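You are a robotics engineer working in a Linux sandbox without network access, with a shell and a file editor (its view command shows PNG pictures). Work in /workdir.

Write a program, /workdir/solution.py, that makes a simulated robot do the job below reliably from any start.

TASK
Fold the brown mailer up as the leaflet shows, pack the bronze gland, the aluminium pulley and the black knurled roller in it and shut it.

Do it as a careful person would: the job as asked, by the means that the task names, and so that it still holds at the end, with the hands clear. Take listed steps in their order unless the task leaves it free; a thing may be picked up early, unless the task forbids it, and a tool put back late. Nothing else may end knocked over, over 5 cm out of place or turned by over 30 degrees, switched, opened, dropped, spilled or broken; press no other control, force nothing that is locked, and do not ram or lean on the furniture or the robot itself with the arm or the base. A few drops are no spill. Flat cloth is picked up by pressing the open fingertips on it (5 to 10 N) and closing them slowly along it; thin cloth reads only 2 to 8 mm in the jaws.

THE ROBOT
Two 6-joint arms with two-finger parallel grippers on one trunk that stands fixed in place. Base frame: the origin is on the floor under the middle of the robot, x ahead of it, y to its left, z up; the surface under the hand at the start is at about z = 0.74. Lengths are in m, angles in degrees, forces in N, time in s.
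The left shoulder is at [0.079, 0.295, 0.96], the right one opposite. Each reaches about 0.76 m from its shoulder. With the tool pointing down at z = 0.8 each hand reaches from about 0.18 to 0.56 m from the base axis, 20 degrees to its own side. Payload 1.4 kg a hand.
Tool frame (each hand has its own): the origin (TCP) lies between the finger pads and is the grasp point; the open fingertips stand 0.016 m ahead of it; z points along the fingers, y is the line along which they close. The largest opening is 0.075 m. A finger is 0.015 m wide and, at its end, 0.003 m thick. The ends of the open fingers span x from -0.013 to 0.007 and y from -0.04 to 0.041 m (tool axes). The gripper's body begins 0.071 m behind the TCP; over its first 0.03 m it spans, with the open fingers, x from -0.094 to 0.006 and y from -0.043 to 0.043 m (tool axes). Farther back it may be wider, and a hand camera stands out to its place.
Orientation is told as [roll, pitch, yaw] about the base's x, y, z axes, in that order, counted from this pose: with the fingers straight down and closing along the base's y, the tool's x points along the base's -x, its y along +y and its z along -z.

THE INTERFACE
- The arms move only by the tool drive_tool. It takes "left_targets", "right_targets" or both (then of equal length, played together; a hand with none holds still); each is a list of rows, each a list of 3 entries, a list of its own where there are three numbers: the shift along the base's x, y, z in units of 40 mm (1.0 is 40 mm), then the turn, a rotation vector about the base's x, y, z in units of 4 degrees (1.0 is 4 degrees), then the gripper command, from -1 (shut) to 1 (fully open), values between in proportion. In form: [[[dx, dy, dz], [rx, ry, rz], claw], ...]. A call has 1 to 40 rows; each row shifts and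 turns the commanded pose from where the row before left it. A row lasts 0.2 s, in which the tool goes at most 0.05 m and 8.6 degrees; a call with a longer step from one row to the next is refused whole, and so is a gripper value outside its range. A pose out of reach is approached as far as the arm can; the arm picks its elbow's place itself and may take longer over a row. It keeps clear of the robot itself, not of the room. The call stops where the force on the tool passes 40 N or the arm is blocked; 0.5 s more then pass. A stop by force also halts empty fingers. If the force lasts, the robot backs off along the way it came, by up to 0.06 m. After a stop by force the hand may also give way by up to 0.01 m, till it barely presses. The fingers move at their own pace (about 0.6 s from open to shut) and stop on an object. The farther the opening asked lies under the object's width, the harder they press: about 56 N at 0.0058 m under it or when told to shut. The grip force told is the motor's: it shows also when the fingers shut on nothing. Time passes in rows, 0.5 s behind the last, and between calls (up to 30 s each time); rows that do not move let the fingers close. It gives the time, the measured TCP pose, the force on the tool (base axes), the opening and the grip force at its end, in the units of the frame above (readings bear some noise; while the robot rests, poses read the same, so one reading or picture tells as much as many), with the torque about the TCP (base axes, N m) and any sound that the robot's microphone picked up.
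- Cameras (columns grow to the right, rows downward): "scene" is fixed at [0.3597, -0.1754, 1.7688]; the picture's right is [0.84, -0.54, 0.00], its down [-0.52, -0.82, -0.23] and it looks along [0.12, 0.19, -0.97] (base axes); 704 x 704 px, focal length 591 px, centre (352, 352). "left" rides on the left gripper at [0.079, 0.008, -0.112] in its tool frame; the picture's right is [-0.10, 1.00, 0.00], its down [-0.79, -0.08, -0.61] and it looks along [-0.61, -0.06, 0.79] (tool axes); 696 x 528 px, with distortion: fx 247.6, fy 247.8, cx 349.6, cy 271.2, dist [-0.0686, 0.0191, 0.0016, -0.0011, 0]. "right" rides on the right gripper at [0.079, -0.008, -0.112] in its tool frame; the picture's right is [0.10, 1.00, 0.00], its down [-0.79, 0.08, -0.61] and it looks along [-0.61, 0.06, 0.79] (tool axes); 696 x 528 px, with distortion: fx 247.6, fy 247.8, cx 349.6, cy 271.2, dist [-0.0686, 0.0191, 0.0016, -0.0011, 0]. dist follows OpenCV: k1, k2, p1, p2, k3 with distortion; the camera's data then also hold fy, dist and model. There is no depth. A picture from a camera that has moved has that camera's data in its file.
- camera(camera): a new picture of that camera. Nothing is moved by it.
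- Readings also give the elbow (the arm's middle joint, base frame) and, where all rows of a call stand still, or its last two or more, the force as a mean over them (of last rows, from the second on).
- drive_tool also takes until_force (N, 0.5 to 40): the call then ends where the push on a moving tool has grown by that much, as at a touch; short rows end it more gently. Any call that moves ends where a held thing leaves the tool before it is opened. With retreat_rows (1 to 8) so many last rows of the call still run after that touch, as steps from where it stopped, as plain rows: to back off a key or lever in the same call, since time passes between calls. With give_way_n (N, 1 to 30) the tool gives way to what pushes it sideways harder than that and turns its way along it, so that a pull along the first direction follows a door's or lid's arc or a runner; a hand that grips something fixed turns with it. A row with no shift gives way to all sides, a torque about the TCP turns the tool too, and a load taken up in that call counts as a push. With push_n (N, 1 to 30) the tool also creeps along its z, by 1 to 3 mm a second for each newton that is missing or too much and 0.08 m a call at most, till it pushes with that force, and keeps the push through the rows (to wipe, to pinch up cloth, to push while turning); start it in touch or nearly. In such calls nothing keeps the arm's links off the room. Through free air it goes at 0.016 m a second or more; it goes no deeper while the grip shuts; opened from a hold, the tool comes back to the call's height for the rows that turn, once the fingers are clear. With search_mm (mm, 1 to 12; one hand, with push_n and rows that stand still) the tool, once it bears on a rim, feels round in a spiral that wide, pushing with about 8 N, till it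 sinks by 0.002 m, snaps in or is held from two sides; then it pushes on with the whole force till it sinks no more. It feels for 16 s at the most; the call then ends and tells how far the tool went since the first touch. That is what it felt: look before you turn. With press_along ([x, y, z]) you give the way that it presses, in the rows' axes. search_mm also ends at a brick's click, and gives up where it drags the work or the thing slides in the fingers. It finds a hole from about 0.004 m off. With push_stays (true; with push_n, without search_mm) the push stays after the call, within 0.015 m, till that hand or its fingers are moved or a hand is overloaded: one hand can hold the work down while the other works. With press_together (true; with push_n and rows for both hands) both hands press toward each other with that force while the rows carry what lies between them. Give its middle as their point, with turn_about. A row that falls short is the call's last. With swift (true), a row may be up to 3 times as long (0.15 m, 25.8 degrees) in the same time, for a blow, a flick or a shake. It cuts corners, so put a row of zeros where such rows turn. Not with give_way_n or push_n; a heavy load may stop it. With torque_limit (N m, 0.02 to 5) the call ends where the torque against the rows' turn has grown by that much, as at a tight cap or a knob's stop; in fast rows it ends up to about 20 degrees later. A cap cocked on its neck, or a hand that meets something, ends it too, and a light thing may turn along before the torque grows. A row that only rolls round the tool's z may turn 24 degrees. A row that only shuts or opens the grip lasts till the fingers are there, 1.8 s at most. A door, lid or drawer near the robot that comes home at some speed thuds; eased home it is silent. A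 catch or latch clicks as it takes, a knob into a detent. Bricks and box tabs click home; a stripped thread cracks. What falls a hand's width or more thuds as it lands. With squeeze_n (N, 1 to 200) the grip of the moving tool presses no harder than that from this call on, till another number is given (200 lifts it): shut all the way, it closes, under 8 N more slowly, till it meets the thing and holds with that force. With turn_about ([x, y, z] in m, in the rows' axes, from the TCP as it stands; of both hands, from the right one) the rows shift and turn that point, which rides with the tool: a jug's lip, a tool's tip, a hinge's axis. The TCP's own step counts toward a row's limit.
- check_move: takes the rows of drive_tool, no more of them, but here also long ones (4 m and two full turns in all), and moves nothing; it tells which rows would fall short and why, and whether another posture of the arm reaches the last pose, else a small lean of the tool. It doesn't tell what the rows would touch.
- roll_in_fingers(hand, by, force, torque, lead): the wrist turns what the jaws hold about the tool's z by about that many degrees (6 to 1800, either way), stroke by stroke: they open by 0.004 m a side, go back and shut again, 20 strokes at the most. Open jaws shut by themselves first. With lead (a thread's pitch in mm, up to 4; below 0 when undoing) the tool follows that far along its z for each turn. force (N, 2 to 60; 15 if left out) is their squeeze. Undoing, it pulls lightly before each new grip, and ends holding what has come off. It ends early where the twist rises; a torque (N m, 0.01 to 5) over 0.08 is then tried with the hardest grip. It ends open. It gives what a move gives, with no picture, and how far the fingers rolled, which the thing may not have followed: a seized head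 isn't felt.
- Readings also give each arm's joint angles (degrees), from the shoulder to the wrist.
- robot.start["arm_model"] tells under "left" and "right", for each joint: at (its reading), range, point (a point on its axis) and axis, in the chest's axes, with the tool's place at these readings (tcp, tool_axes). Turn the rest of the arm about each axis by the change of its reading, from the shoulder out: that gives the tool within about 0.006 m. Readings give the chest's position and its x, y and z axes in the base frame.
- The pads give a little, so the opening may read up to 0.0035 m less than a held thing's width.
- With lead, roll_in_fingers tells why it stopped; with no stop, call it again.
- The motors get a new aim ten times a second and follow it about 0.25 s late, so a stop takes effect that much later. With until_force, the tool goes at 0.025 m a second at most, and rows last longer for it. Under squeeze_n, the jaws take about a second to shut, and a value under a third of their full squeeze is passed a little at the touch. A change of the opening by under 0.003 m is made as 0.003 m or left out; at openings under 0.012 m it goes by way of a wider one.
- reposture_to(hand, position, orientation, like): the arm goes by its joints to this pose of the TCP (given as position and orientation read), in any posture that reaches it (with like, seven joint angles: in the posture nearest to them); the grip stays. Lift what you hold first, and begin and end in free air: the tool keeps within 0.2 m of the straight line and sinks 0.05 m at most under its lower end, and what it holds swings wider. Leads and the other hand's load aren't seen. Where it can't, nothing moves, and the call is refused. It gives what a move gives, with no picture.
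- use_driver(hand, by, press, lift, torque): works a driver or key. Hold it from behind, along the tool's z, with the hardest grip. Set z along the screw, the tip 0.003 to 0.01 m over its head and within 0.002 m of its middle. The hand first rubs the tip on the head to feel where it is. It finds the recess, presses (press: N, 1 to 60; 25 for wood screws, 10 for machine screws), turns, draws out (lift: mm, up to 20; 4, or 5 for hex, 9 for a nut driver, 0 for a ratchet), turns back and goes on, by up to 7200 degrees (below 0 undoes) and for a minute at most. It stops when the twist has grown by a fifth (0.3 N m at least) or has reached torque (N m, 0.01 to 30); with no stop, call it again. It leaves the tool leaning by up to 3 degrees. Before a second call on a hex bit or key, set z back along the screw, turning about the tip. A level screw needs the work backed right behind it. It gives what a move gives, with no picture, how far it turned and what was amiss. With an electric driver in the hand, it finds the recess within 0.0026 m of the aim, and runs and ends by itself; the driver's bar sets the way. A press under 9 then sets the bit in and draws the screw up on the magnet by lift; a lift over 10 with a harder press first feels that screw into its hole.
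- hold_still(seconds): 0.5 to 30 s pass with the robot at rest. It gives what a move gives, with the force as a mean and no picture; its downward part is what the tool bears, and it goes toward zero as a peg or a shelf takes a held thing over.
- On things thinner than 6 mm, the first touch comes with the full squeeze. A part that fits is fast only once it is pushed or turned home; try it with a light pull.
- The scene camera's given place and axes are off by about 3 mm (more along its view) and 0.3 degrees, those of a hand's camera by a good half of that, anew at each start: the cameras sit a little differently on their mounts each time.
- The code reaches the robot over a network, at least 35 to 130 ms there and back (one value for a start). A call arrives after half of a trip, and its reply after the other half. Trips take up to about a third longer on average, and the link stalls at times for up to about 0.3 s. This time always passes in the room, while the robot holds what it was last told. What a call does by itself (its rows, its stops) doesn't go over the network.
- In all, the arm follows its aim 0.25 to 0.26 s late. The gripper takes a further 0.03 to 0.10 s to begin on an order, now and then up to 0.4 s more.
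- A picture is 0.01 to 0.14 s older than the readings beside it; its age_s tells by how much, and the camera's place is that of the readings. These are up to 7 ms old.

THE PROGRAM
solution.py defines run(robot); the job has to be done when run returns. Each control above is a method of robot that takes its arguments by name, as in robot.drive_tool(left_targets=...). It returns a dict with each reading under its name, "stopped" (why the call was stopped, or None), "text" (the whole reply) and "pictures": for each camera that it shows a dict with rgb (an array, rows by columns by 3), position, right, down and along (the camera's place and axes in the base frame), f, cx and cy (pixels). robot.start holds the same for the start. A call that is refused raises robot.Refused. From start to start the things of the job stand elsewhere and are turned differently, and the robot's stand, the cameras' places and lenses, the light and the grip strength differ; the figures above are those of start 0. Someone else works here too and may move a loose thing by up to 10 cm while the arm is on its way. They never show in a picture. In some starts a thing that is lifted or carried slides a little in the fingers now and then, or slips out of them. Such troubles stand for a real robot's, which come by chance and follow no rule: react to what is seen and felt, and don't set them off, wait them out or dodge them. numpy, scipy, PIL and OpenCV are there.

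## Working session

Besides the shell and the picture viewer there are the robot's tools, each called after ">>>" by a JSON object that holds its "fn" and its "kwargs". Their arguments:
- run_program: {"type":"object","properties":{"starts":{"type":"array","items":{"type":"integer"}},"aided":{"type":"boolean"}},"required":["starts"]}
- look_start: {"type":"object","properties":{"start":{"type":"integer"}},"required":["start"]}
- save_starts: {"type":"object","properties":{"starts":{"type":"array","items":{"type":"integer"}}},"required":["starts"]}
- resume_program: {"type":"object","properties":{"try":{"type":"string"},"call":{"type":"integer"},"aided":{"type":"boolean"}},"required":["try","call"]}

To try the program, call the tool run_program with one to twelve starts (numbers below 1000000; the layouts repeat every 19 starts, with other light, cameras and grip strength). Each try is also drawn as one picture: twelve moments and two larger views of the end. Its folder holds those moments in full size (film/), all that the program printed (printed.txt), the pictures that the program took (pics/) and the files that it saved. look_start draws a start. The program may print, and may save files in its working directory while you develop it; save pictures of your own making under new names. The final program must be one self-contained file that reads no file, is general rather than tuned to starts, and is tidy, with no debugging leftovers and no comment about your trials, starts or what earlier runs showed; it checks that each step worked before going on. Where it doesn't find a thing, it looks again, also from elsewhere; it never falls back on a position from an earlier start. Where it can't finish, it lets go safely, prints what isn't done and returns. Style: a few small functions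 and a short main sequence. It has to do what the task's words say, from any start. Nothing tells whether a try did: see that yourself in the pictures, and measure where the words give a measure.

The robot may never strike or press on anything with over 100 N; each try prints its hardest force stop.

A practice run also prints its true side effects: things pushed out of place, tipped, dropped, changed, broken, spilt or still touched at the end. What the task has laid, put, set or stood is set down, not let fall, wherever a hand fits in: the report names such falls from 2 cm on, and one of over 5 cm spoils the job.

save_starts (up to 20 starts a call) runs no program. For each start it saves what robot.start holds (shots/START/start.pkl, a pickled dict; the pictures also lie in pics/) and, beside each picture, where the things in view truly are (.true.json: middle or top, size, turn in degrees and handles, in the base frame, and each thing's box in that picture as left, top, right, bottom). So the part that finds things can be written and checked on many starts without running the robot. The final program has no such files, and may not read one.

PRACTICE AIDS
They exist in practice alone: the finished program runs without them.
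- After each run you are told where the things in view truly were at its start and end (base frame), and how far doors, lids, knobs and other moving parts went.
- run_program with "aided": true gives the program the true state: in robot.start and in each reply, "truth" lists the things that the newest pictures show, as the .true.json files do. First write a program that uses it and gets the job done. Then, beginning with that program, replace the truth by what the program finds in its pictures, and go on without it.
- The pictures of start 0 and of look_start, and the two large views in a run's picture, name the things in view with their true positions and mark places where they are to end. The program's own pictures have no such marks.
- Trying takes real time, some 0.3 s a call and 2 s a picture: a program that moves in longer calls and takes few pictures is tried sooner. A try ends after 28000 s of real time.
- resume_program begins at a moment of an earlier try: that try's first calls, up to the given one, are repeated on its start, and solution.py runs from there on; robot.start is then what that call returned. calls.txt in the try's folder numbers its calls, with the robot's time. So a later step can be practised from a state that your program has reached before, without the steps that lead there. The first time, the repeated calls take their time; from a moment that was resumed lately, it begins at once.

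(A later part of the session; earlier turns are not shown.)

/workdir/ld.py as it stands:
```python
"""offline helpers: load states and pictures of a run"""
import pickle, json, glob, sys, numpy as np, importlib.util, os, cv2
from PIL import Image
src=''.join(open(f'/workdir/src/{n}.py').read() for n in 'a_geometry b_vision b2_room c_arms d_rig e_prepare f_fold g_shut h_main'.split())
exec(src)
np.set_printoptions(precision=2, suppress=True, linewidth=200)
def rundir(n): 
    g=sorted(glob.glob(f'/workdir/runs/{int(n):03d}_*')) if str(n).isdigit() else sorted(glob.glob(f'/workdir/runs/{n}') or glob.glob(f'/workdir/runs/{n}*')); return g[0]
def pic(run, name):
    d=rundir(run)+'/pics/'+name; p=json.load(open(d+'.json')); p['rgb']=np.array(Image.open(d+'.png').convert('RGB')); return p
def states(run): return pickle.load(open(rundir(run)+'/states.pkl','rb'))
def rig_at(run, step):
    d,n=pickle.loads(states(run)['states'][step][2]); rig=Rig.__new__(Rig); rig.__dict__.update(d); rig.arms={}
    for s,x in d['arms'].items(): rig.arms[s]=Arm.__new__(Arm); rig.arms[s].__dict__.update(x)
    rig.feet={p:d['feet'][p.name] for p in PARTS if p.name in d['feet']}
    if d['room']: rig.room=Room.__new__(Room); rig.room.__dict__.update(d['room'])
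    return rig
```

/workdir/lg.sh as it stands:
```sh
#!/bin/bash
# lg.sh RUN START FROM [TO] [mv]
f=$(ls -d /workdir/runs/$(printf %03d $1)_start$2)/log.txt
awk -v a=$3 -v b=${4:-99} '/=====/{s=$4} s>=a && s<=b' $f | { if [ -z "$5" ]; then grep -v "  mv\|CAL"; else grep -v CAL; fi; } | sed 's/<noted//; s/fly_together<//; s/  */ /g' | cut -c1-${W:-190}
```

```bash
cd /workdir && ./lg.sh 117 330 18 20 mv | cut -c1-230 | awk '/crease_lid/{f=1} f' | head -60
```

```text
[581 t812] mv crease_lid<fold_lid_parts l [-57. 17.1 96.7] e[-2.6 0.8 -1.9] F[ 0. -0.7 -1.7] a[-0.5 0.3 0.7] r [57. 17.1 96.7] e[ 0.2 -3.2 2. ] F[ 0. -0.7 -1.7] a[-0.7 0.3 0.6] 
[583 t820] mv crease_lid<fold_lid_parts l [-57. 32. 109.1] e[-2.5 -1.2 -4.9] r [ 57. 32. 109.1] e[ 0.1 -2.7 0.5] 
[584 t821] jaws l 44 -> 43.9 0.2 
[585 t822] jaws r 44 -> 44.2 0.1 
[586 t824] mv crease_lid l [-151.2 18.2 139.7] e[-0. -2.1 -7.7] r [151.2 18.2 139.7] e[-1.3 -0.2 -0.9] 
[590 t826] LOOK crease_lid<fold_lid_parts [416.8 -1.7 -91. ] [-4.2 0.3 -0. ] sh0.91 F=90 B=91 Lid=19 Fl=78 lw=101(103) rw=104 
[590 t826] ===== 19 set the wings square 
[591 t830] mv square_wings l [-56.7 -10.6 106.7] e[ 0.9 -0.7 -0.4] r [ 56.7 -10.6 106.7] e[-0.4 0.4 5.5] 
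[592 t831] mv square_wings l [-76.1 -17.8 104.3] e[-0.2 0.4 -4.1] r [ 76.1 -17.8 104.3] e[-0.3 1.1 -2.2] 
[593 t832] mv square_wings l [-56.7 -10.6 106.7] e[-1.6 1. 0.5] r [ 56.7 -10.6 106.7] e[1.9 2.3 1.8] 
[597 t833] LOOK square_wings [415. -2. -90.7] [-6. -0. 0.3] sh0.94 F=88 B=90 Lid=21 Fl=78 lw=85 rw=89 
[598 t836] mv square_wings l [-131.7 -58.6 144.7] e[ 0.7 2.7 -0.4] r [131.7 -58.6 144.7] e[-0.9 2.3 -0.6] 
[598 t836] ===== 20 shut the lid 
[599 t842] mv shut l [-15. 47.9 152.6] e[-1.5 0.3 -3.6] r [180. -60. 150.] e[ 1.3 1.1 -2.1] 
[600 t843] mv move<sweep l [-15. 30.4 149.5] e[-1.5 -0.6 -5.1] F[ 0. -0.5 -0.1] a[-1. -0.6 -0.4] 
[601 t844] mv move<sweep l [-14.1 9.1 143.2] e[-2.4 9.4 0.3] F[ 0. -0.1 -0. ] a[ 1.1 -0.8 0.4] 
[602 t845] mv move<sweep l [-13.2 -9.2 130.1] e[-1. 1.9 -4. ] F[ 0. -1.2 -1.2] a[-0.2 -0.5 -0.1] 
[606 t846] LOOK shut [407.3 -2.8 -89.7] [ 2.3 -0.8 -1.7] sh0.77 F=87(90) B=92 Lid=42 Fl=77 lw=85(88) rw=91(89) 
[607 t850] mv move<shut r [ 20. -67.9 122. ] e[-1. 1.3 -1.2] 
[608 t851] mv move<sweep r [ 20. -61.3 111.5] e[-0.4 -0.7 0.1] F[ 0. 0.6 -0.8] a[-0.2 0.2 0.2] 
[609 t852] mv move<sweep r [ 20.2 -55.9 105.4] e[ 0. -1.9 -1.3] F[-0. 0.8 -0.8] a[-0.3 -0.1 0. ] 
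[610 t852] mv move<sweep r [ 20.1 -49.1 101.1] e[ 0.5 -2.4 -1.5] F[ 0. 1. -0.7] a[-0.6 -0.1 -0. ] 
[611 t853] mv move<sweep r [ 19.7 -42. 97.9] e[ 0.4 -2.1 -1.3] F[ 0. 1.3 -0.6] a[-0.2 0.1 -0.1] 
[612 t854] mv shut r [ 20. -44.6 89.1] e[-0. 6.3 2.2] F[0. 3. 0.] a[ 1.2 0.2 -0.7] l [-15. -10.9 122.8] e[-0.3 7.6 0.3] F[ 0. -1.2 -1.6] a[ 1.3 -1. -0. ] 
[613 t856] mv move<shut l [-15. -22.9 104.2] e[ 1.3 15. 9.5] F[ 0. -0.9 -2.3] a[ 2.6 -2.4 0.3] 
[614 t858] mv fly r [180. -60. 150.] e[ 0. 0.5 -1. ] 
[618 t860] LOOK shut [400.6 -2. -87.4] [-4.4 -0. -0.4] sh0.94 F=89 B=92 Lid=56 Fl=77 lw=84(88) rw=92(89) 
[619 t864] mv move<shut l [-15. -31. 70.5] e[-5.1 5.8 2.7] F[ 0. -0. -12.] a[ 0.2 -0.5 0.5] 
[621 t873] mv fly l [-30. -31. 130.5] e[-0.8 -1.4 -5.6] 
[622 t876] mv stand_by l [-235. -20. 160.] e[ 0.1 -0.6 -3.6] r [235. -20. 160.] e[-1.1 0.1 -1.7] 
[626 t882] LOOK is_shut<shut [400.8 -1.2 -87. ] [-4.2 0.8 0. ] sh0.74 F=90 B=92 Lid=91(53) Fl=89(62) lw=84(89) rw=92(89) 
[626 t882] FAILED the lid does not stay shut 
[626 t882] EXC the lid does not stay shut 
[627 t884] mv move<let_go l [-237.5 -16.8 156.3] e[ 0. 0.1 -0.1] 
[628 t885] jaws l 0 -> 0.0 41.9 
[629 t887] mv fly l [-273.2 -30. 260.1] e[ 0.6 -0.3 -5.3] 
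[630 t887] mv move<let_go r [231.3 -39.6 159.1] e[ 0.2 0.2 -0.6] 
[631 t889] jaws r 0 -> 0.0 41.1 
[632 t891] mv fly r [265.7 -57.7 262.3] e[-0.1 0.2 -3.7] 
[633 t892] mv stand_by l [-235. -20. 160.] e[-0.9 1. 2.8] r [235. -20. 160.] e[0.5 2.4 2.6] 
[637 t893] LOOK attempt<run [400.8 -1.3 -87. ] [-4.2 0.7 0. ] sh0.98 F=90 B=92 Lid=52 Fl=64(62) lw=88 rw=92(89) 
[638 t898] mv shut l [-15. 13.6 142.6] e[-1.7 -0.1 0.3] r [180. -60. 150.] e[ 1.1 0.7 -0.9] 
[639 t899] mv move<sweep l [-15. -1.2 132.6] e[-1.4 -1.6 -5.3] F[ 0. -0.4 -0.3] a[-1. -0.3 -0.1] 
[640 t900] mv move<sweep l [-14.2 -5.2 131.4] e[-0.9 0.1 -3.2] 
[641 t900] mv move<sweep l [-14.1 -8.2 129. ] e[-0.4 0.3 -2.7] 
[645 t902] LOOK shut [400. -1.7 -87.2] [-5. 0.3 -0.2] sh0.95 F=90 B=92 Lid=53 Fl=63 lw=89 rw=92(89) 
[646 t905] mv move<shut r [ 20. -69.7 132.3] e[ 0.8 2.5 -1.9] 
[647 t906] mv move<sweep r [ 20. -65.6 120.1] e[ 2.3 0.7 -1.6] F[ 0. 0.3 -0.9] a[-0.3 -0.4 -0.2] 
[648 t907] mv move<sweep r [ 18.6 -62. 112.4] e[1. 1. 0.1] F[ 0. 0.3 -0.5] a[-0. -0.1 -0.1] 
[649 t908] mv move<sweep r [ 18.8 -57.1 105.3] e[ 0.8 -2.4 -1.3] F[ 0. 0.4 -0.4] a[-0.5 -0.2 0. ] 
[650 t908] mv move<sweep r [ 19. -49.5 101.2] e[ 0.7 -5.6 -2.3] F[ 0. 0.6 -0.4] a[-1. 0.1 0.3] 
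[651 t909] mv move<sweep r [ 19.2 -41.4 99.2] e[ 0.3 -3.6 -1.5] F[ 0. 1.2 -0.5] a[-0.8 -0.2 0.1] 
[652 t910] mv move<sweep r [ 19.5 -41.6 98.8] e[ 0.9 -0.1 -0.7] F[ 0. 1.7 -0.8] a[-0.4 -0. -0.2] 
[653 t911] mv shut r [ 20. -44.6 89.1] e[-1.1 11.2 5.8] F[0. 3. 0.] a[ 2.2 0.4 -0.7] l [-15. -10.9 122.8] e[-2.7 -4.4 -5.6] F[ 0. -1.2 -1.6] a[-1.4 0.6 -0.1] 
[654 t913] mv move<shut l [-15. -22.9 104.2] e[-2.1 -4.2 -7.5] F[ 0. -0.9 -2.3] a[-1. 0.5 -0.2] 
[655 t916] mv fly r [180. -60. 150.] e[-0.4 0.1 -1.5] 
[659 t917] LOOK shut [405.4 -2.8 -84.1] [-16.6 -0.8 -1.1] sh0.65 F=86(91) B=89(91) Lid=76 Fl=87(77) lw=89 rw=92(89) 
[660 t921] mv move<shut l [-15. -31. 70.5] e[-7.3 -4.4 2.7] F[ 0. -0. -12.] a[-1.8 -0. 0.1] 
[662 t930] mv fly l [-30. -31. 130.5] e[ 0.3 -5. -4.6] 
[663 t933] mv stand_by l [-235. -20. 160.] e[-1. -2.1 -2.5] r [235. -20. 160.] e[-2.3 0.3 -0.2] 
```

```bash
cd /workdir && for s in 320 321 322 323 324 325 326 327 328 329 330 331; do echo "== $s"; ./lg.sh 117 $s 18 19 | grep -E "LOOK (crease_lid|square)" | cut -c1-200; done
```

```text
== 320
[623 t886] LOOK crease_lid<fold_lid_parts [411.3 0.9 -92.1] [ 1.3 4.9 -0.1] sh0.91 F=90 B=91 Lid=19 Fl=77 lw=102 rw=104 
[630 t894] LOOK square_wings [409.9 0.7 -92.1] [-0.1 4.7 -0.1] sh0.93 F=88(90) B=90 Lid=20 Fl=76 lw=88 rw=91 
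== 321
[580 t846] LOOK crease_lid<fold_lid_parts [407.9 5.9 -90.4] [-1.1 0.9 -0.4] sh0.90 F=90 B=90 Lid=20 Fl=77 lw=102 rw=102 
[587 t854] LOOK square_wings [407.1 5.9 -90.4] [-1.9 0.9 -0.4] sh0.93 F=88(90) B=91 Lid=21 Fl=77 lw=92 rw=88 
== 322
[600 t881] LOOK crease_lid<fold_lid_parts [404.7 7.7 -89.9] [-2.3 -0.3 0.1] sh0.88 F=90 B=91 Lid=19 Fl=76 lt=90(86) li=90(93) lw=101(103) rw=104 
[607 t889] LOOK square_wings [404.5 7.2 -89.2] [-2.5 -0.8 -0.2] sh0.90 F=88(90) B=90 Lid=18 Fl=74 lt=90(86) li=90(93) lw=88 rw=106(107) 
[613 t894] LOOK square_wings [405. 7.1 -89.1] [-3. 0.1 -0.1] sh0.89 F=88(90) B=90 Lid=18 Fl=74 lt=90(86) li=90(93) lw=89 rw=104(112) 
== 323
[660 t938] LOOK crease_lid<fold_lid_parts [404.9 13.3 -90.8] [0.9 2.3 0.2] sh0.88 F=91 B=91 Lid=19 Fl=78(76) lw=101(103) rw=104 
[667 t946] LOOK square_wings [404.2 12. -90.6] [0.2 1. 0.4] sh0.85 F=89 B=90 Lid=17 Fl=75 lw=91 rw=83(103) 
== 324
[598 t840] LOOK crease_lid<fold_lid_parts [402.9 -2.6 -90.3] [-2.1 1.4 -0.3] sh0.90 F=90 B=91 Lid=19 Fl=77 lw=102 rw=103 
[605 t848] LOOK square_wings [401.3 -1.9 -90. ] [-3.7 2.1 -0. ] sh0.92 F=89 B=90 Lid=21 Fl=76 lw=88 rw=90 
== 325
[641 t884] LOOK crease_lid<fold_lid_parts [411.8 -3. -89.9] [2.8 3. 0.1] sh0.88 F=89 B=91 Lid=20 Fl=78(76) lw=103 rw=104 
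[648 t891] LOOK square_wings [410.7 -2.7 -89.6] [1.7 3.3 0.4] sh0.86 F=88(90) B=90 Lid=20 Fl=76 lw=88(104) rw=89 
== 326
[613 t911] LOOK crease_lid<fold_lid_parts [413.2 -12.1 -89.5] [ 7.2 -2.1 -0.5] sh0.88 F=90 B=91 Lid=20 Fl=76 lw=102(103) rw=105 
[620 t919] LOOK square_wings [411.3 -11.7 -89.1] [ 5.3 -1.7 -0.1] sh0.89 F=89 B=90 Lid=19 Fl=75 lw=89(106) rw=90 
== 327
[595 t840] LOOK crease_lid<fold_lid_parts [399.8 0.3 -91.9] [12.8 1.3 0.1] sh0.87 F=91 B=91 Lid=20 Fl=78 lw=103 rw=104 
[602 t847] LOOK square_wings [399. 0.4 -91.7] [12. 1.4 0.3] sh0.92 F=89 B=90 Lid=19 Fl=77 lw=89 rw=109(111) 
[608 t852] LOOK square_wings [399.2 0.2 -91.6] [11.2 1.2 0.4] sh0.92 F=88 B=90 Lid=19 Fl=77 lw=90 rw=107 
== 328
[607 t887] LOOK crease_lid<fold_lid_parts [411. -1.2 -89.2] [-1. 0.8 -0.2] sh0.92 F=90 B=91 Lid=19 Fl=79 lt=90(93) li=90(86) lw=101(103) rw=104 
[614 t896] LOOK square_wings [410.1 -1.6 -89.2] [-2.9 0.4 -0.2] sh0.90 F=88(90) B=90 Lid=18 Fl=77 lt=90(93) li=90(86) lw=105 rw=89(88) 
[620 t900] LOOK square_wings [410.4 -1.7 -89.1] [-2.6 0.3 -0.1] sh0.89 F=88(90) B=90 Lid=18 Fl=77 lt=90(93) li=90(86) lw=90(108) rw=93 
== 329
[603 t868] LOOK crease_lid<fold_lid_parts [406.1 2.9 -88.4] [ 2.1 -5.1 -0.4] sh0.90 F=90 B=91 Lid=19 Fl=77 lw=102(103) rw=104 
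[610 t876] LOOK square_wings [404.8 3.3 -88.3] [ 0.8 -4.7 -0.3] sh0.93 F=89 B=90 Lid=21 Fl=76 lw=89 rw=91 
== 330
[590 t826] LOOK crease_lid<fold_lid_parts [416.8 -1.7 -91. ] [-4.2 0.3 -0. ] sh0.91 F=90 B=91 Lid=19 Fl=78 lw=101(103) rw=104 
[597 t833] LOOK square_wings [415. -2. -90.7] [-6. -0. 0.3] sh0.94 F=88 B=90 Lid=21 Fl=78 lw=85 rw=89 
== 331
[618 t877] LOOK crease_lid<fold_lid_parts [410.6 3.4 -92.9] [ 3.6 -3.6 0.1] sh0.90 F=90 B=91 Lid=20 Fl=78(76) lw=101(103) rw=104 
[625 t885] LOOK square_wings [410. 3.1 -92.8] [ 3. -3.9 0.2] sh0.93 F=89 B=90 Lid=21 Fl=76 lw=88 rw=92 
```

```bash
cd /workdir && cat > /tmp/cmp.py <<'E'
import re,subprocess,sys
for run,starts,a,b in ((117,range(320,332),19,20),(113,[300,304,305]+list(range(310,319)),18,19)):
  for s in starts:
    t=subprocess.run(['./lg.sh',str(run),str(s),str(a),str(b),'mv'],capture_output=True,text=True).stdout.splitlines()
    k=[i for i,l in enumerate(t) if '=====' in l and 'shut the lid' in l][0]
    prev=[l for l in t[:k] if 'LOOK' in l][-1]
    def tx(l):
        m=re.search(r'\[\s*([-\d.]+)\s+([-\d.]+)\s+([-\d.]+)\s*\]\s*\[\s*([-\d.]+)',l[l.index('LOOK'):]); return float(m[1])-float(m[4])
    looks=[l for l in t[k:] if 'LOOK' in l][:3]
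    es=[re.search(r'e\[\s*\S+\s+(\S+)',l)[1] for l in t[k:k+7] if 'sweep l' in l]
    print(run,s,'x',round(tx(prev)),[round(tx(l)) for l in looks],'ey',es,re.findall(r'sh\S+',looks[0])[-1:], re.findall(r'(?:Lid|Fl|lw|rw)=\S+',looks[0]),re.findall(r'(?:Lid|Fl)=\S+',looks[1]))
E
python3 /tmp/cmp.py
```

```text
117 320 x 410 [410, 410, 410] ey ['0.1', '5.', '7.1', '2.4'] ['sh0.96'] ['Lid=48', 'Fl=76', 'lw=88', 'rw=91'] ['Lid=60', 'Fl=107']
117 321 x 409 [409, 409, 409] ey ['0.8', '4.4', '5.3', '1.8'] ['sh0.96'] ['Lid=48', 'Fl=77', 'lw=91', 'rw=89'] ['Lid=51(62)', 'Fl=102(106)']
117 322 x 408 [408, 409, 409] ey ['-1.', '5.5', '5.9', '3.4'] ['sh0.95'] ['Lid=48', 'Fl=75', 'lw=89', 'rw=104'] ['Lid=56(63)', 'Fl=106']
117 323 x 404 [404, 408, 408] ey ['0.6', '4.4', '7.2', '3.2'] ['sh0.95'] ['Lid=48', 'Fl=76', 'lw=91', 'rw=83(103)'] ['Lid=54(66)', 'Fl=104(106)']
117 324 x 405 [405, 405, 405] ey ['-0.1', '6.1', '7.2', '3.2'] ['sh0.93'] ['Lid=48', 'Fl=76', 'lw=88', 'rw=91'] ['Lid=52(62)', 'Fl=105(107)']
117 325 x 409 [409, 410, 410] ey ['-0.2', '5.8', '6.4', '3.8'] ['sh0.94'] ['Lid=47', 'Fl=76', 'lw=87(103)', 'rw=91(88)'] ['Lid=54(64)', 'Fl=105']
117 326 x 406 [406, 408, 408] ey ['1.1', '7.', '8.1', '6.5'] ['sh0.95'] ['Lid=48', 'Fl=75', 'lw=88(103)', 'rw=90'] ['Lid=52(64)', 'Fl=105']
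117 327 x 388 [388, 388, 388] ey ['-0.1', '4.5', '4.9', '4.1', '2.8'] ['sh0.96'] ['Lid=49', 'Fl=78', 'lw=90', 'rw=108(103)'] ['Lid=64', 'Fl=113(106)']
117 328 x 413 [413, 416, 416] ey ['0.3', '4.4', '7.8', '4.6'] ['sh0.96'] ['Lid=47', 'Fl=77', 'lw=88(103)', 'rw=94'] ['Lid=55(66)', 'Fl=108(105)']
117 329 x 404 [404, 404, 404] ey ['0.8', '5.1', '5.7', '3.8'] ['sh0.95'] ['Lid=47', 'Fl=76', 'lw=89', 'rw=91'] ['Lid=60', 'Fl=108(107)']
117 330 x 421 [405, 405, 405] ey ['-0.6', '9.4', '1.9'] ['sh0.77'] ['Lid=42', 'Fl=77', 'lw=85(88)', 'rw=91(89)'] ['Lid=56', 'Fl=77']
117 331 x 407 [407, 408, 408] ey ['0.1', '6.8', '6.8', '3.1'] ['sh0.96'] ['Lid=48', 'Fl=76', 'lw=88', 'rw=93'] ['Lid=62', 'Fl=108(106)']
113 300 x 413 [413, 414, 414] ey ['0.4', '1.8', '4.9', '2.3'] ['sh0.93'] ['Lid=46', 'Fl=76', 'lw=103', 'rw=105(103)'] ['Lid=57(62)', 'Fl=106']
113 304 x 411 [411, 414, 414] ey ['-0.4', '5.1', '7.2', '3.9'] ['sh0.95'] ['Lid=48', 'Fl=79', 'lw=103', 'rw=103'] ['Lid=53(65)', 'Fl=105']
113 305 x 410 [410, 411, 411] ey ['-1.1', '6.9', '6.2', '5.'] ['sh0.95'] ['Lid=47', 'Fl=77', 'lw=103', 'rw=103'] ['Lid=51(66)', 'Fl=103(106)']
113 310 x 414 [414, 414, 414] ey ['-0.', '3.7', '4.9', '2.9'] ['sh0.94'] ['Lid=45', 'Fl=79', 'lw=103', 'rw=104'] ['Lid=57', 'Fl=107']
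113 311 x 412 [412, 413, 413] ey ['-0.4', '6.2', '8.3', '5.6'] ['sh0.94'] ['Lid=47', 'Fl=78', 'lw=103', 'rw=102'] ['Lid=52(63)', 'Fl=105']
113 312 x 401 [401, 402, 402] ey ['-0.6', '3.9', '3.7', '2.3'] ['sh0.96'] ['Lid=47', 'Fl=75', 'lw=104', 'rw=104'] ['Lid=60', 'Fl=108']
113 313 x 416 [416, 418, 418] ey ['0.1', '3.7', '4.5', '3.'] ['sh0.94'] ['Lid=46', 'Fl=75', 'lw=103', 'rw=104'] ['Lid=60', 'Fl=108(106)']
113 314 x 415 [415, 416, 416] ey ['0.5', '3.5', '4.8', '1.4'] ['sh0.95'] ['Lid=47', 'Fl=78', 'lw=103', 'rw=103'] ['Lid=50(62)', 'Fl=102(106)']
113 315 x 414 [414, 415, 415] ey ['-0.4', '4.2', '5.5', '3.6'] ['sh0.93'] ['Lid=46', 'Fl=78', 'lw=103', 'rw=102'] ['Lid=59', 'Fl=108']
113 316 x 406 [406, 407, 407] ey ['-1.7', '6.1', '7.', '4.7'] ['sh0.92'] ['Lid=44(46)', 'Fl=75', 'lw=102', 'rw=102'] ['Lid=53(64)', 'Fl=106']
113 317 x 409 [409, 410, 410] ey ['-1.2', '5.1', '3.8', '2.5'] ['sh0.94'] ['Lid=46', 'Fl=78', 'lw=103', 'rw=104'] ['Lid=60', 'Fl=108(107)']
113 318 x 402 [402, 402, 402] ey ['-2.6', '6.4', '5.8', '3.9'] ['sh0.95'] ['Lid=47', 'Fl=77', 'lw=103', 'rw=103'] ['Lid=62', 'Fl=121(106)']
```

```bash
cd /workdir && cat lk.py | head -40; ls runs/117_start330/pics | tail -60 | grep png | tr '\n' ' '; grep -n "" runs/117_start330/calls.txt | sed -n 600,622p | cut -c1-120
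```

```text
"""offline re-look helpers: L = looks(run); views_of(run, i); show(views, mailer)"""
exec(open('/workdir/ld.py').read())
def looks(run): return states(run)['looks']
def views_of(run, i):
    st=states(run); L=st['looks'][i]; d=rundir(run)
    k=max(k for k,(n,t,_) in st['states'].items() if n<=L['n']); rig=rig_at(run,k)
    for s,x in pickle.loads(L['arms']).items(): rig.arms[s].__dict__.update(x)
    F=sorted((int(os.path.basename(f).split('_')[0]),os.path.basename(f)[:-4]) for f in glob.glob(d+'/pics/*.png') if '/000_' not in f)
    C=[int(l.split()[0]) for l in open(d+'/calls.txt') if 'camera' in l]; F=[(c,n) for c,(j,n) in zip(C[::-1],F[::-1])][::-1]
    out=[]
    for side in (None,)+tuple(L['args'][1].get('sides',SIDES)):
        cam=SIDES.get(side,'scene'); c=[n for j,n in F if n.endswith(cam) and j<=L['n']]
        p=pic(run,c[-1])
        class R:
            def camera(s,camera): return {'pictures':{camera:p}}
        rig.robot=R(); rig.swaying=False; v=rig.view(side); v.rgb=p['rgb']; v.name=c[-1]; out.append(v)
    return rig,L,out
OFF={}
def show(views,mailer,scale=3,size=200,truth=None):
    ims=[]
    for v in views:
        c=v.project(place(frame_of(mailer),[(0,0,40)]))[0]; sz=size if v.lens is not None and np.any(v.lens) else size*0.8
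        e=visible_edges(v,mailer); s=520/sz
        M=np.array([[s,0,260-s*c[0]],[0,s,260-s*c[1]]]); im=cv2.warpAffine(v.rgb,M,(520,520),flags=cv2.INTER_CUBIC)
        for p,o in zip(e.pixel,e.outer): cv2.circle(im,tuple(int(x) for x in M@np.r_[p,1]),1,(0,255,0) if o else (0,255,255),-1)
        cv2.putText(im,v.name,(3,15),0,0.5,(255,255,0)); ims.append(im)
    Image.fromarray(np.hstack(ims)).save('/workdir/v/a.png')
649_scene.png 650_left.png 651_right.png 657_scene.png 658_left.png 659_right.png 668_scene.png 669_left.png 670_right.png 676_scene.png 677_left.png 678_right.png 690_scene.png 691_left.png 692_right.png 698_scene.png 699_left.png 700_right.png 709_scene.png 710_left.png 711_right.png 717_scene.png 718_left.png 719_right.png 730_scene.png 731_left.png 732_right.png 738_scene.png 739_left.png 740_right.png 600:600 843.1 s drive_tool
601:601 844.0 s drive_tool
602:602 845.2 s drive_tool
603:603 846.5 s hold_still
604:604 846.6 s camera
605:605 846.6 s camera
606:606 846.7 s camera
607:607 849.9 s drive_tool
608:608 850.8 s drive_tool
609:609 851.6 s drive_tool
610:610 852.3 s drive_tool
611:611 853.1 s drive_tool
612:612 854.0 s drive_tool
613:613 855.6 s drive_tool
614:614 858.5 s drive_tool
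615:615 859.9 s hold_still
616:616 859.9 s camera
617:617 860.0 s camera
618:618 860.1 s camera
619:619 864.1 s drive_tool
620:620 870.7 s hold_still
621:621 872.8 s drive_tool
622:622 875.6 s drive_tool
```

```bash
cd /workdir && python3 - <<'E'
from PIL import Image
d='/workdir/runs/117_start330/pics/'
im=Image.new('RGB',(500*3,400*3))
for r,ns in enumerate((('657_scene','658_left','659_right'),('668_scene','669_left','670_right'),('676_scene','677_left','678_right'))):
  for c,n in enumerate(ns):
    p=Image.open(d+n+'.png').convert('RGB')
    p=p.crop((250,270,550,510)).resize((500,400)) if 'scene' in n else p.resize((500,380))
    im.paste(p,(c*500,r*400))
im.save('/workdir/v/a.png')
E
sed -n 1,200p src/d_rig.py | grep -n "def sweep" ; grep -n "def sweep" -A32 src/*.py | cut -d- -f2- | cut -c1-170
```

```text
src/f_fold.py:23:def sweep(rig, side, arc, angles, force, most):
24-    """Push a finger along an arc of aims, and learn the load from how far it lags."""
25-    drift = np.zeros(3)
26-    for number, angle in enumerate([*angles] + [angles[-1]] * 3):
27-        aim, ahead = arc(angle), unit(arc(angle + 1).point - arc(angle - 1).point)
28-        drift -= ahead * (drift @ ahead)
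29-        rig.move(side, aim.by(*drift).pushing(*(force * ahead)), pace=12)
30-        lag = aim.point - rig.here(side, aim.at).point
31-        if number + 1 >= len(angles) and (lag @ ahead < 2.5 or force == most):
32-            return
33-        force = np.clip(force + 0.2 * lag @ ahead, 0, most)
34-        drift += np.clip(0.6 * (lag - ahead * (lag @ ahead)), -4, 4)
35-
36-
37-def press_over(rig, side, arc, crease, target):
38-    """Press the front or back wall on from 135 degrees, which bends its ears back. Returns the angle reached."""
39-    outward, force, angle = -PANELS[crease].hinge[1] / -54, 5.0, 135.0
40-    while angle < target - 1 and force < 29:
41-        rig.move(side, arc(angle + 3).pushing(0, -0.25 * outward * force, -force))
42-        _, y, z = rig.here(side).point
43-        angle = 183 - np.degrees(np.arctan2(z - CARD / 2, 54 - outward * y))
44-        force += np.clip(0.5 * (target - angle), 1.5, 5)
45-    rig.move(side, arc(angle).pushing(0, -0.17 * outward * force, -0.7 * force))
46-    return min(angle, 165)
47-
48-
49-def hold_down(rig, side, aim, force, approach=110):
50-    rig.fly(side, aim.by(0, 0, 2).back(approach).opened(0), aim.by(0, 0, 4), pace=25)
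51-    rig.move(side, aim.pushing(0, 0, -force), pace=12)
52-
53-
54-def back_away(rig, side, distance):
55-    here = rig.here(side)
```

View /workdir/v/a.png

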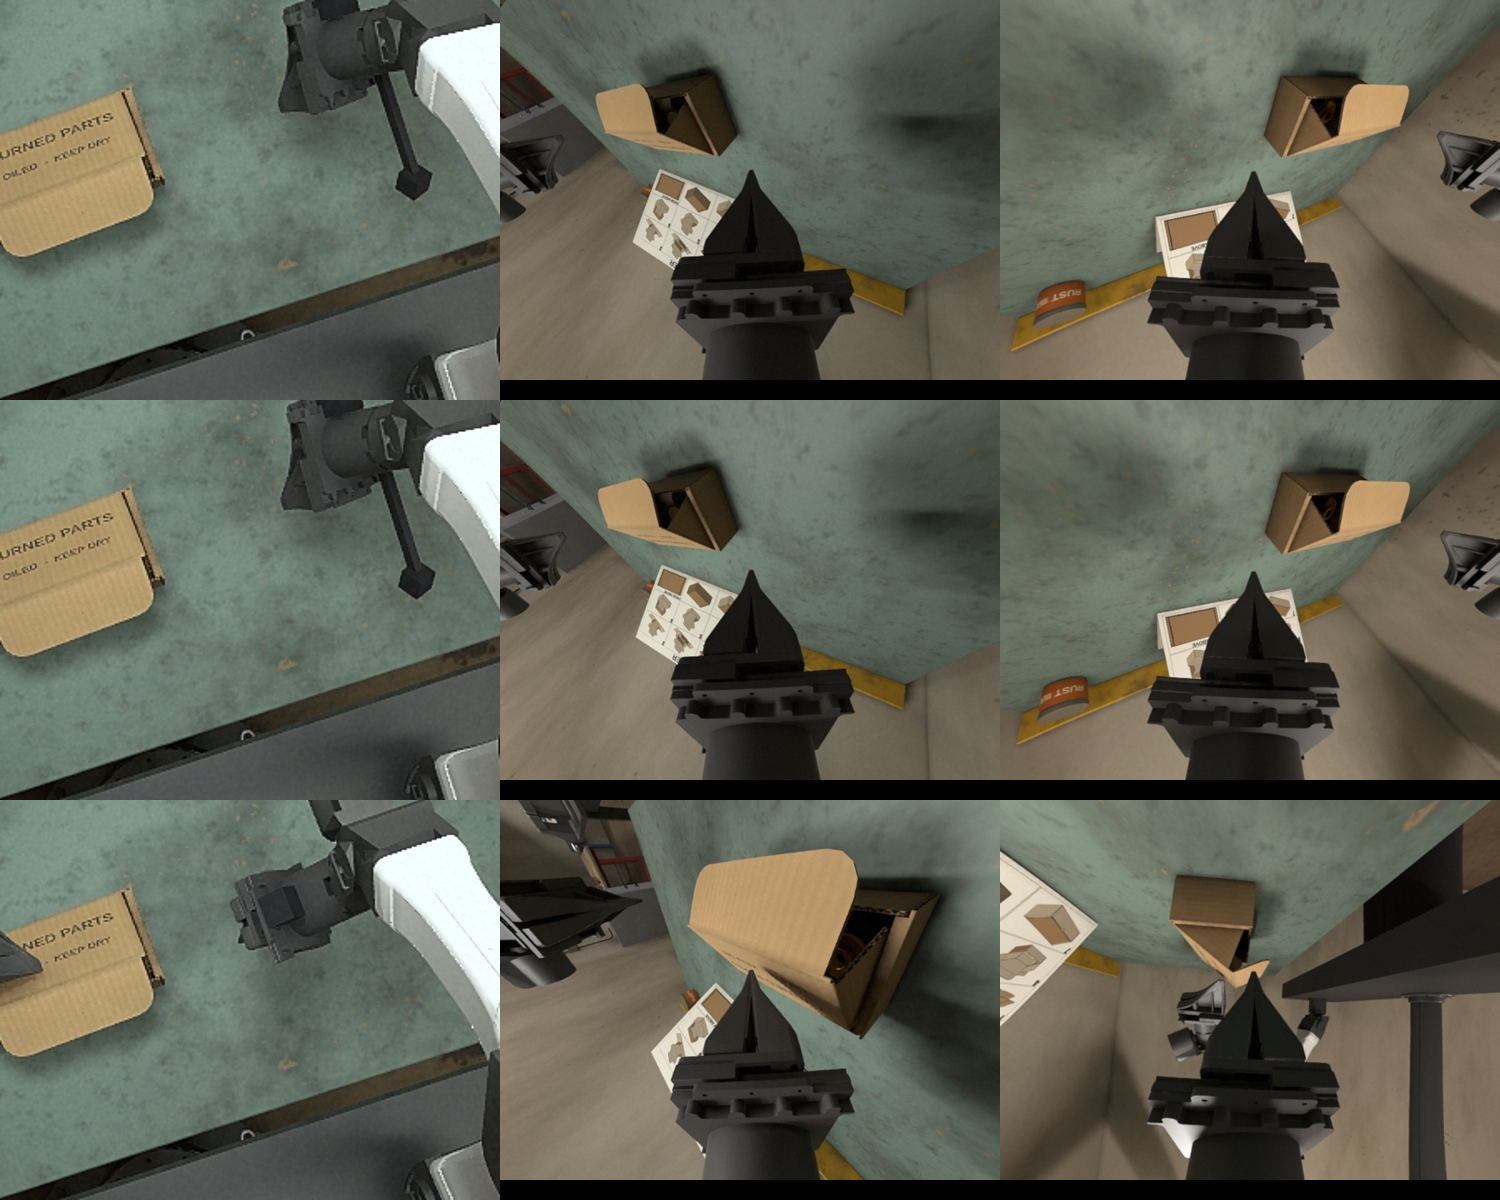

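```bash
cd /workdir && cat > /tmp/v.py <<'E'
import sys,glob,os
from PIL import Image
d=glob.glob(f'/workdir/runs/{sys.argv[1]}_start{sys.argv[2]}')[0]
F=sorted((int(os.path.basename(f).split('_')[0]),f) for f in glob.glob(d+'/pics/*.png') if '/000_' not in f)
C=[int(l.split()[0]) for l in open(d+'/calls.txt') if 'camera' in l]
M={c:f for c,(j,f) in zip(C[::-1],F[::-1])}
rows=[int(a) for a in sys.argv[3:]]
im=Image.new('RGB',(500*3,380*len(rows)))
for r,c in enumerate(rows):
  for k in range(3):
    f=M[c-2+k]; p=Image.open(f).convert('RGB')
    p=p.crop((160,240,460,468)).resize((500,380)) if 'scene' in f else p.crop((100,30,600,410))
    im.paste(p,(k*500,r*380))
im.save('/workdir/v/a.png')
E
cp /tmp/v.py /workdir/vw.py; python3 vw.py 117 330 597 606 618
```

```text
(no output)
```

View /workdir/v/a.png

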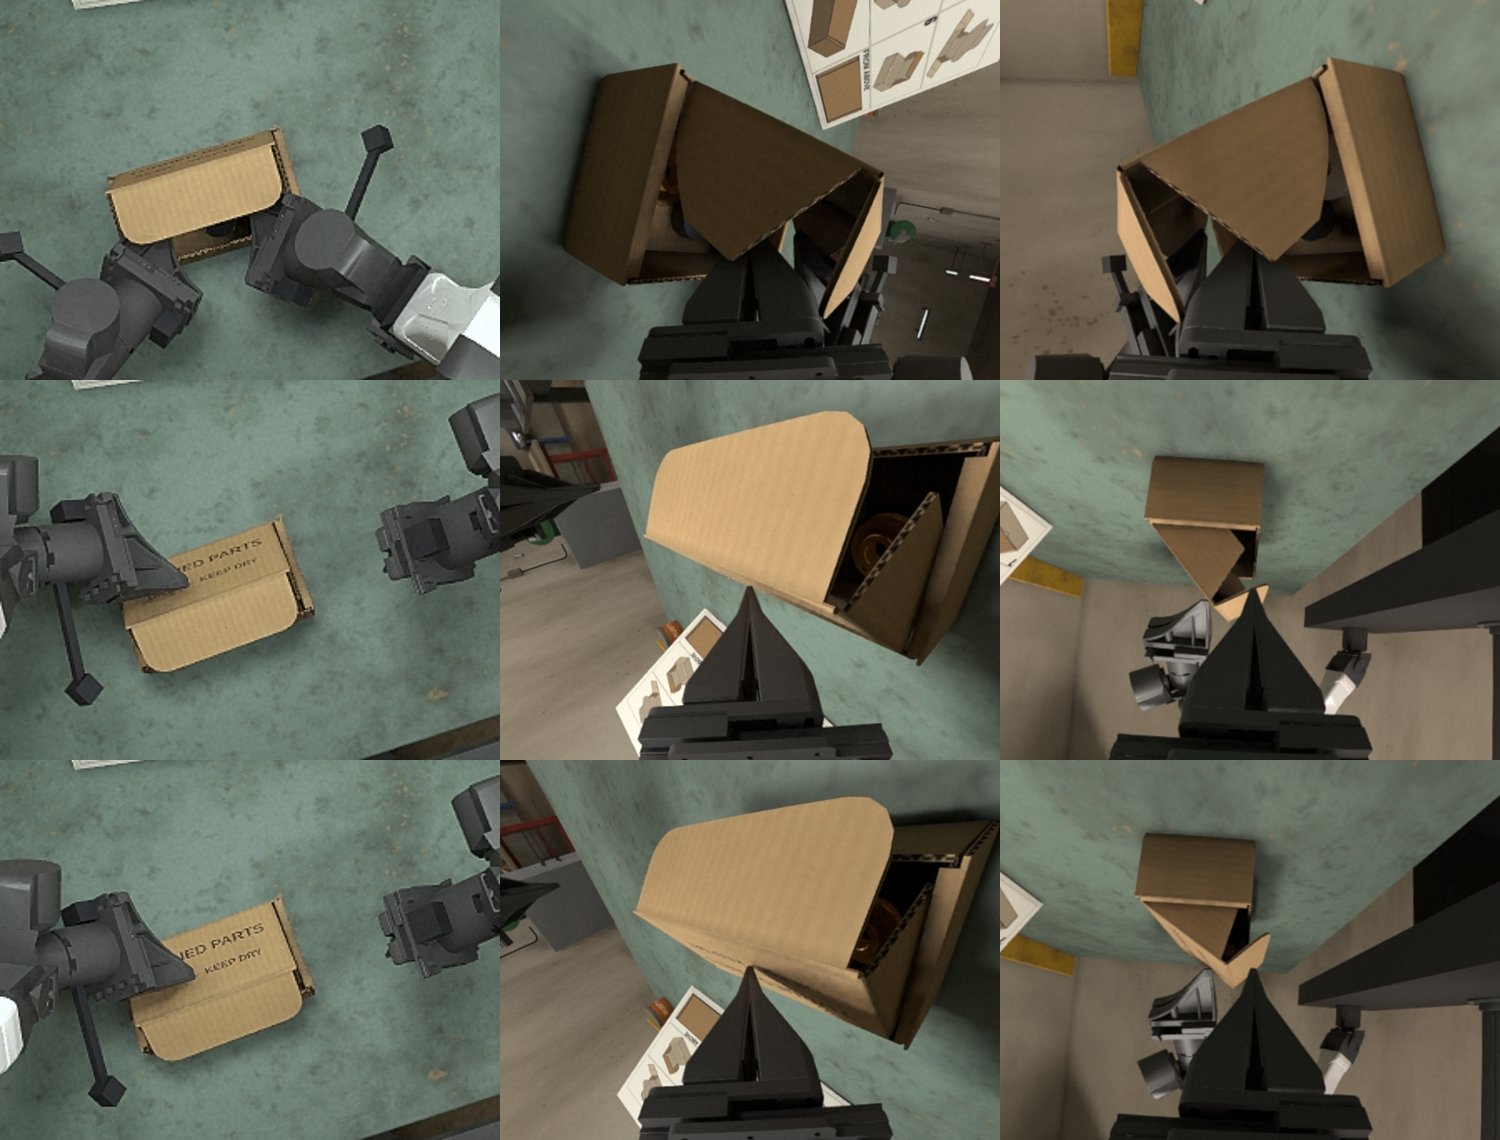

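```bash
cd /workdir && python3 - <<'E'
import sys,glob,os
from PIL import Image, ImageDraw
def M(s):
    d=f'/workdir/runs/117_start{s}'
    F=sorted((int(os.path.basename(f).split('_')[0]),f) for f in glob.glob(d+'/pics/*.png') if '/000_' not in f)
    C=[int(l.split()[0]) for l in open(d+'/calls.txt') if 'camera' in l]
    return {c:f for c,(j,f) in zip(C[::-1],F[::-1])}
items=[(322,607),(323,667),(325,648),(327,602),(328,614),(324,605)]
im=Image.new('RGB',(380*4,330*3))
for i,(s,c) in enumerate(items):
    m=M(s)
    for k in (0,1):
        p=Image.open(m[c-1+k]).convert('RGB').crop((160,60,540,390)); ImageDraw.Draw(p).text((3,3),f'{s} {"LR"[k]}',fill=(255,255,0))
        im.paste(p,(((i%2)*2+k)*380,(i//2)*330))
im.save('/workdir/v/a.png')
E
for s in 322 323 325 327 328 324; do ./lg.sh 117 $s 19 19 mv | grep "mv" | head -3 | cut -c1-140; done; grep -n "wing" src/a_geometry.py
```

```text
[601 t885] mv square_wings l [-56.7 -10.4 107. ] e[-0.3 -0.5 -0.6] r [ 56.7 -10.4 107. ] e[-1.5 1.6 4. ] 
[602 t887] mv square_wings l [-76.1 -17.7 104.6] e[ 0.2 1.4 -4.5] r [ 76.1 -17.7 104.6] e[-0.6 2.5 -1.3] 
[603 t888] mv square_wings l [-56.7 -10.4 107. ] e[-1.1 1.4 -0.7] r [ 56.7 -10.4 107. ] e[ 0.3 -0.1 -1.5] 
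[661 t942] mv square_wings l [-56.7 -10.7 106.5] e[-1.2 -1.7 1.5] r [ 56.7 -10.7 106.5] e[-0.9 1.1 -1. ] 
[662 t944] mv square_wings l [-76.1 -18. 104. ] e[ 1.9 1. -2.9] r [ 76.1 -18. 104. ] e[ 0.7 2.1 -4.3] 
[663 t945] mv square_wings l [-56.7 -10.7 106.5] e[-0.7 0.9 0.6] r [ 56.7 -10.7 106.5] e[ 2.4 0.3 -2.6] 
[642 t888] mv square_wings l [-56.7 -11.3 105.6] e[ 0.3 -0.3 -0.2] r [ 56.7 -11.3 105.6] e[0. 0.1 3.9] 
[643 t889] mv square_wings l [-76.1 -18.4 103. ] e[ 0.5 -0.4 -4. ] r [ 76.1 -18.4 103. ] e[-2.4 2.7 -0.7] 
[644 t890] mv square_wings l [-56.7 -11.3 105.6] e[-2.6 -2.3 -3.1] r [ 56.7 -11.3 105.6] e[0. 2.6 2.1] 
[596 t844] mv square_wings l [-56.7 -11.2 105.7] e[ 0.1 -0.4 1.2] r [ 56.7 -11.2 105.7] e[-2. 1.1 3.3] 
[597 t845] mv square_wings l [-76.1 -18.4 103.1] e[ 1. 2.8 -2.4] r [ 76.1 -18.4 103.1] e[-1.9 0.5 -1.3] 
[598 t846] mv square_wings l [-56.7 -11.2 105.7] e[-1. 1. 0.1] r [ 56.7 -11.2 105.7] e[ 0.8 -1.9 0.2] 
[608 t892] mv square_wings l [-56.7 -10.9 106.3] e[ 0.9 -0.9 2. ] r [ 56.7 -10.9 106.3] e[-0.2 0.1 4.7] 
[609 t893] mv square_wings l [-76.1 -18.1 103.7] e[ 0.8 0.2 -3.9] r [ 76.1 -18.1 103.7] e[-0.6 1. -1.8] 
[610 t894] mv square_wings l [-56.7 -10.9 106.3] e[-0. -1.7 -1.7] r [ 56.7 -10.9 106.3] e[0.9 1.6 1.5] 
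[599 t844] mv square_wings l [-56.7 -10.6 106.8] e[-0.4 -1.6 0.9] r [ 56.7 -10.6 106.8] e[-1.2 -0.6 3.1] 
[600 t846] mv square_wings l [-76.1 -17.8 104.3] e[ 0.9 0.4 -3.5] r [ 76.1 -17.8 104.3] e[-2.8 0.8 -1.2] 
[601 t847] mv square_wings l [-56.7 -10.6 106.8] e[-0.6 1. 0.6] r [ 56.7 -10.6 106.8] e[0.3 0.6 1.7] 
134:        "wing": ("lid", [(87, 122), (99, 124), (110, 129), (122, 138), (133, 151), (144, 167), (144, 198), (87, 218)]),
```

View /workdir/v/a.png

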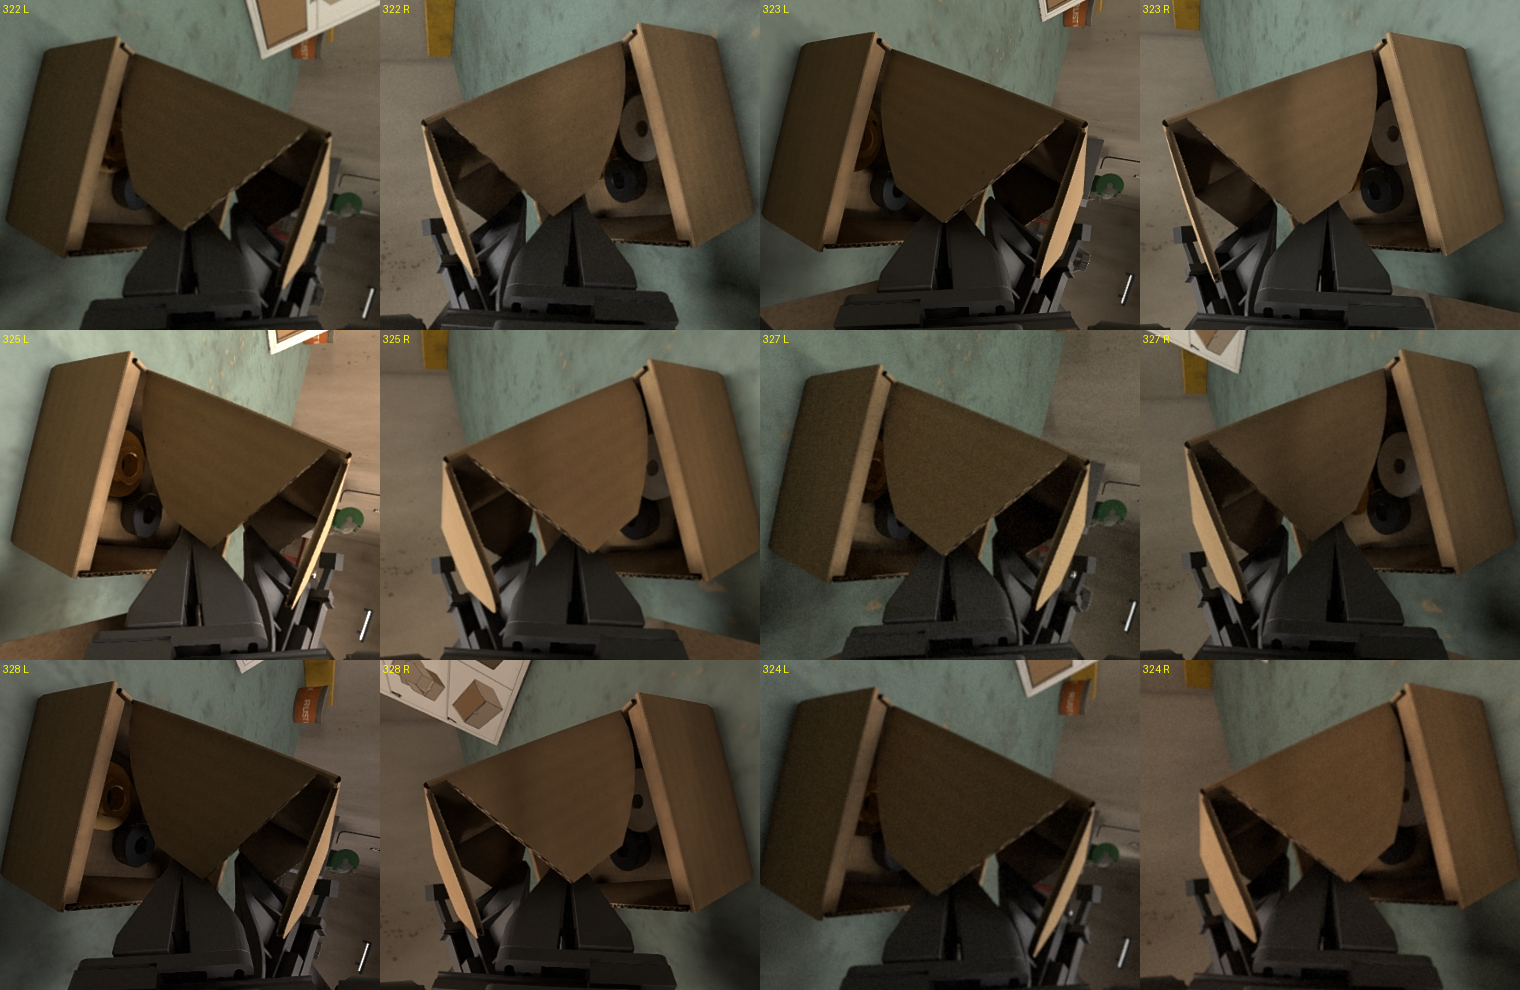

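```bash
cd /workdir && cat src/d_rig.py | sed -n 83,330p
```

```text
    def together(self, paths, pace=10, frame=None, **options):
        """Move hands through lists of aims, in step. The pace is in mm a row."""
        keys = [{} for _ in range(max(map(len, paths.values())))]
        for side, aims in paths.items():
            arm = self.arms[side]
            angles, opening = arm.angles, arm.told_opening
            for number, key in enumerate(keys):
                aim = aims[min(number, len(aims) - 1)]
                goal, angles = arm.order(aim, frame_of(self.mailer) if frame is None else frame, angles)
                opening = opening if aim.opening is None else aim.opening
                key[side], arm.loaded = (goal, opening), length(aim.force) > 3
        self.drive(in_rows({side: self.arms[side].told for side in paths}, keys, pace), **options)

    def move(self, side, *aims, **options):
        self.together({side: aims}, **options)

    def fly_together(self, paths, pace=30, frame=None, trust=0.15):
        """Move to places in free air, and learn how far the arms come to rest from their commands."""
        self.together(paths, pace, frame)
        for arm in (self.arms[side] for side in paths if trust):
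            surprise = difference(arm.reading, arm.told) - arm.sag
            arm.sag += surprise * (trust if arm.sag_known and length(surprise) < 14 else 0.8)
            arm.sag_known = True

    def fly(self, side, *aims, **options):
        self.fly_together({side: aims}, **options)

    def settle(self, side, aim, frame=None, slack=6):
        """Come to rest exactly at a place in free air."""
        for _ in range(4):
            self.fly(side, aim, pace=15, frame=frame, trust=0.8)
            miss = self.here(side, aim.at, frame).point - aim.point
            if length(miss[:2]) < 1.2:
                return
        require(length(miss) < slack, f"the {SIDES[side]} hand does not get to its place")

    def here(self, side, at=NOTHING, frame=None):
        """The aim that a hand holds now."""
        tip = np.linalg.inv(frame_of(self.mailer) if frame is None else frame) @ self.arms[side].tip()
        return Aim(place(tip, at), tip[:3, :3], at)

    def jaws(self, side, opening, squeeze=UNLIMITED):
        """Open or shut a hand where it stands. Returns the opening that it gets to."""
        self.drive([{side: (self.arms[side].told, opening)}] * 3, squeeze_n=squeeze)
        return self.arms[side].opening

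    def wait(self, seconds):
        self.call("hold_still", seconds=seconds)

    def view(self, side=None):
        """A new picture from a hand's camera or, with no side, from the scene camera."""
        if self.swaying:
            self.wait(0.8)
        camera = SIDES.get(side, "scene")
        picture = self.robot.camera(camera=camera)["pictures"][camera]
        hiding = [shape for other, arm in self.arms.items() for shape in arm.solids(other != side)]
        if side is None:
            return View(picture, self.tables[camera], self.scene, (1, 0.05), hiding)
        arm = self.arms[side]
        corrected = arm.camera(camera_pose(picture), arm.angles, arm.errors)
        return View(picture, self.tables[camera], corrected, (5, 1.5) if arm.loaded else (1, 0.3), hiding)

    def look(self, expected=None, doubt=12.0, drift=3.0, sides=SIDES):
        """Bring the mailer up to date. Creases that have moved are given with their likely angles. Returns it."""
        views, expected = [self.view()] + [self.view(side) for side in sides], expected or {}
        guess = {**self.mailer, **expected}
        spreads = {name: 0.01 if name in self.locked else doubt if name in expected else 2.0 for name in CREASES}
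        for reach in (drift, 16.0, 55.0):
            for view in views:
                view.pose = view.given
            found = fit_mailer(views, guess, {**spreads, "x": reach, "y": reach, "yaw": 1 + reach / 4})
            if agreement(views, found)[1] > 0.62:
                self.mailer, self.views = found, views
                return found
        raise Failed("the mailer does not look as it should")
```

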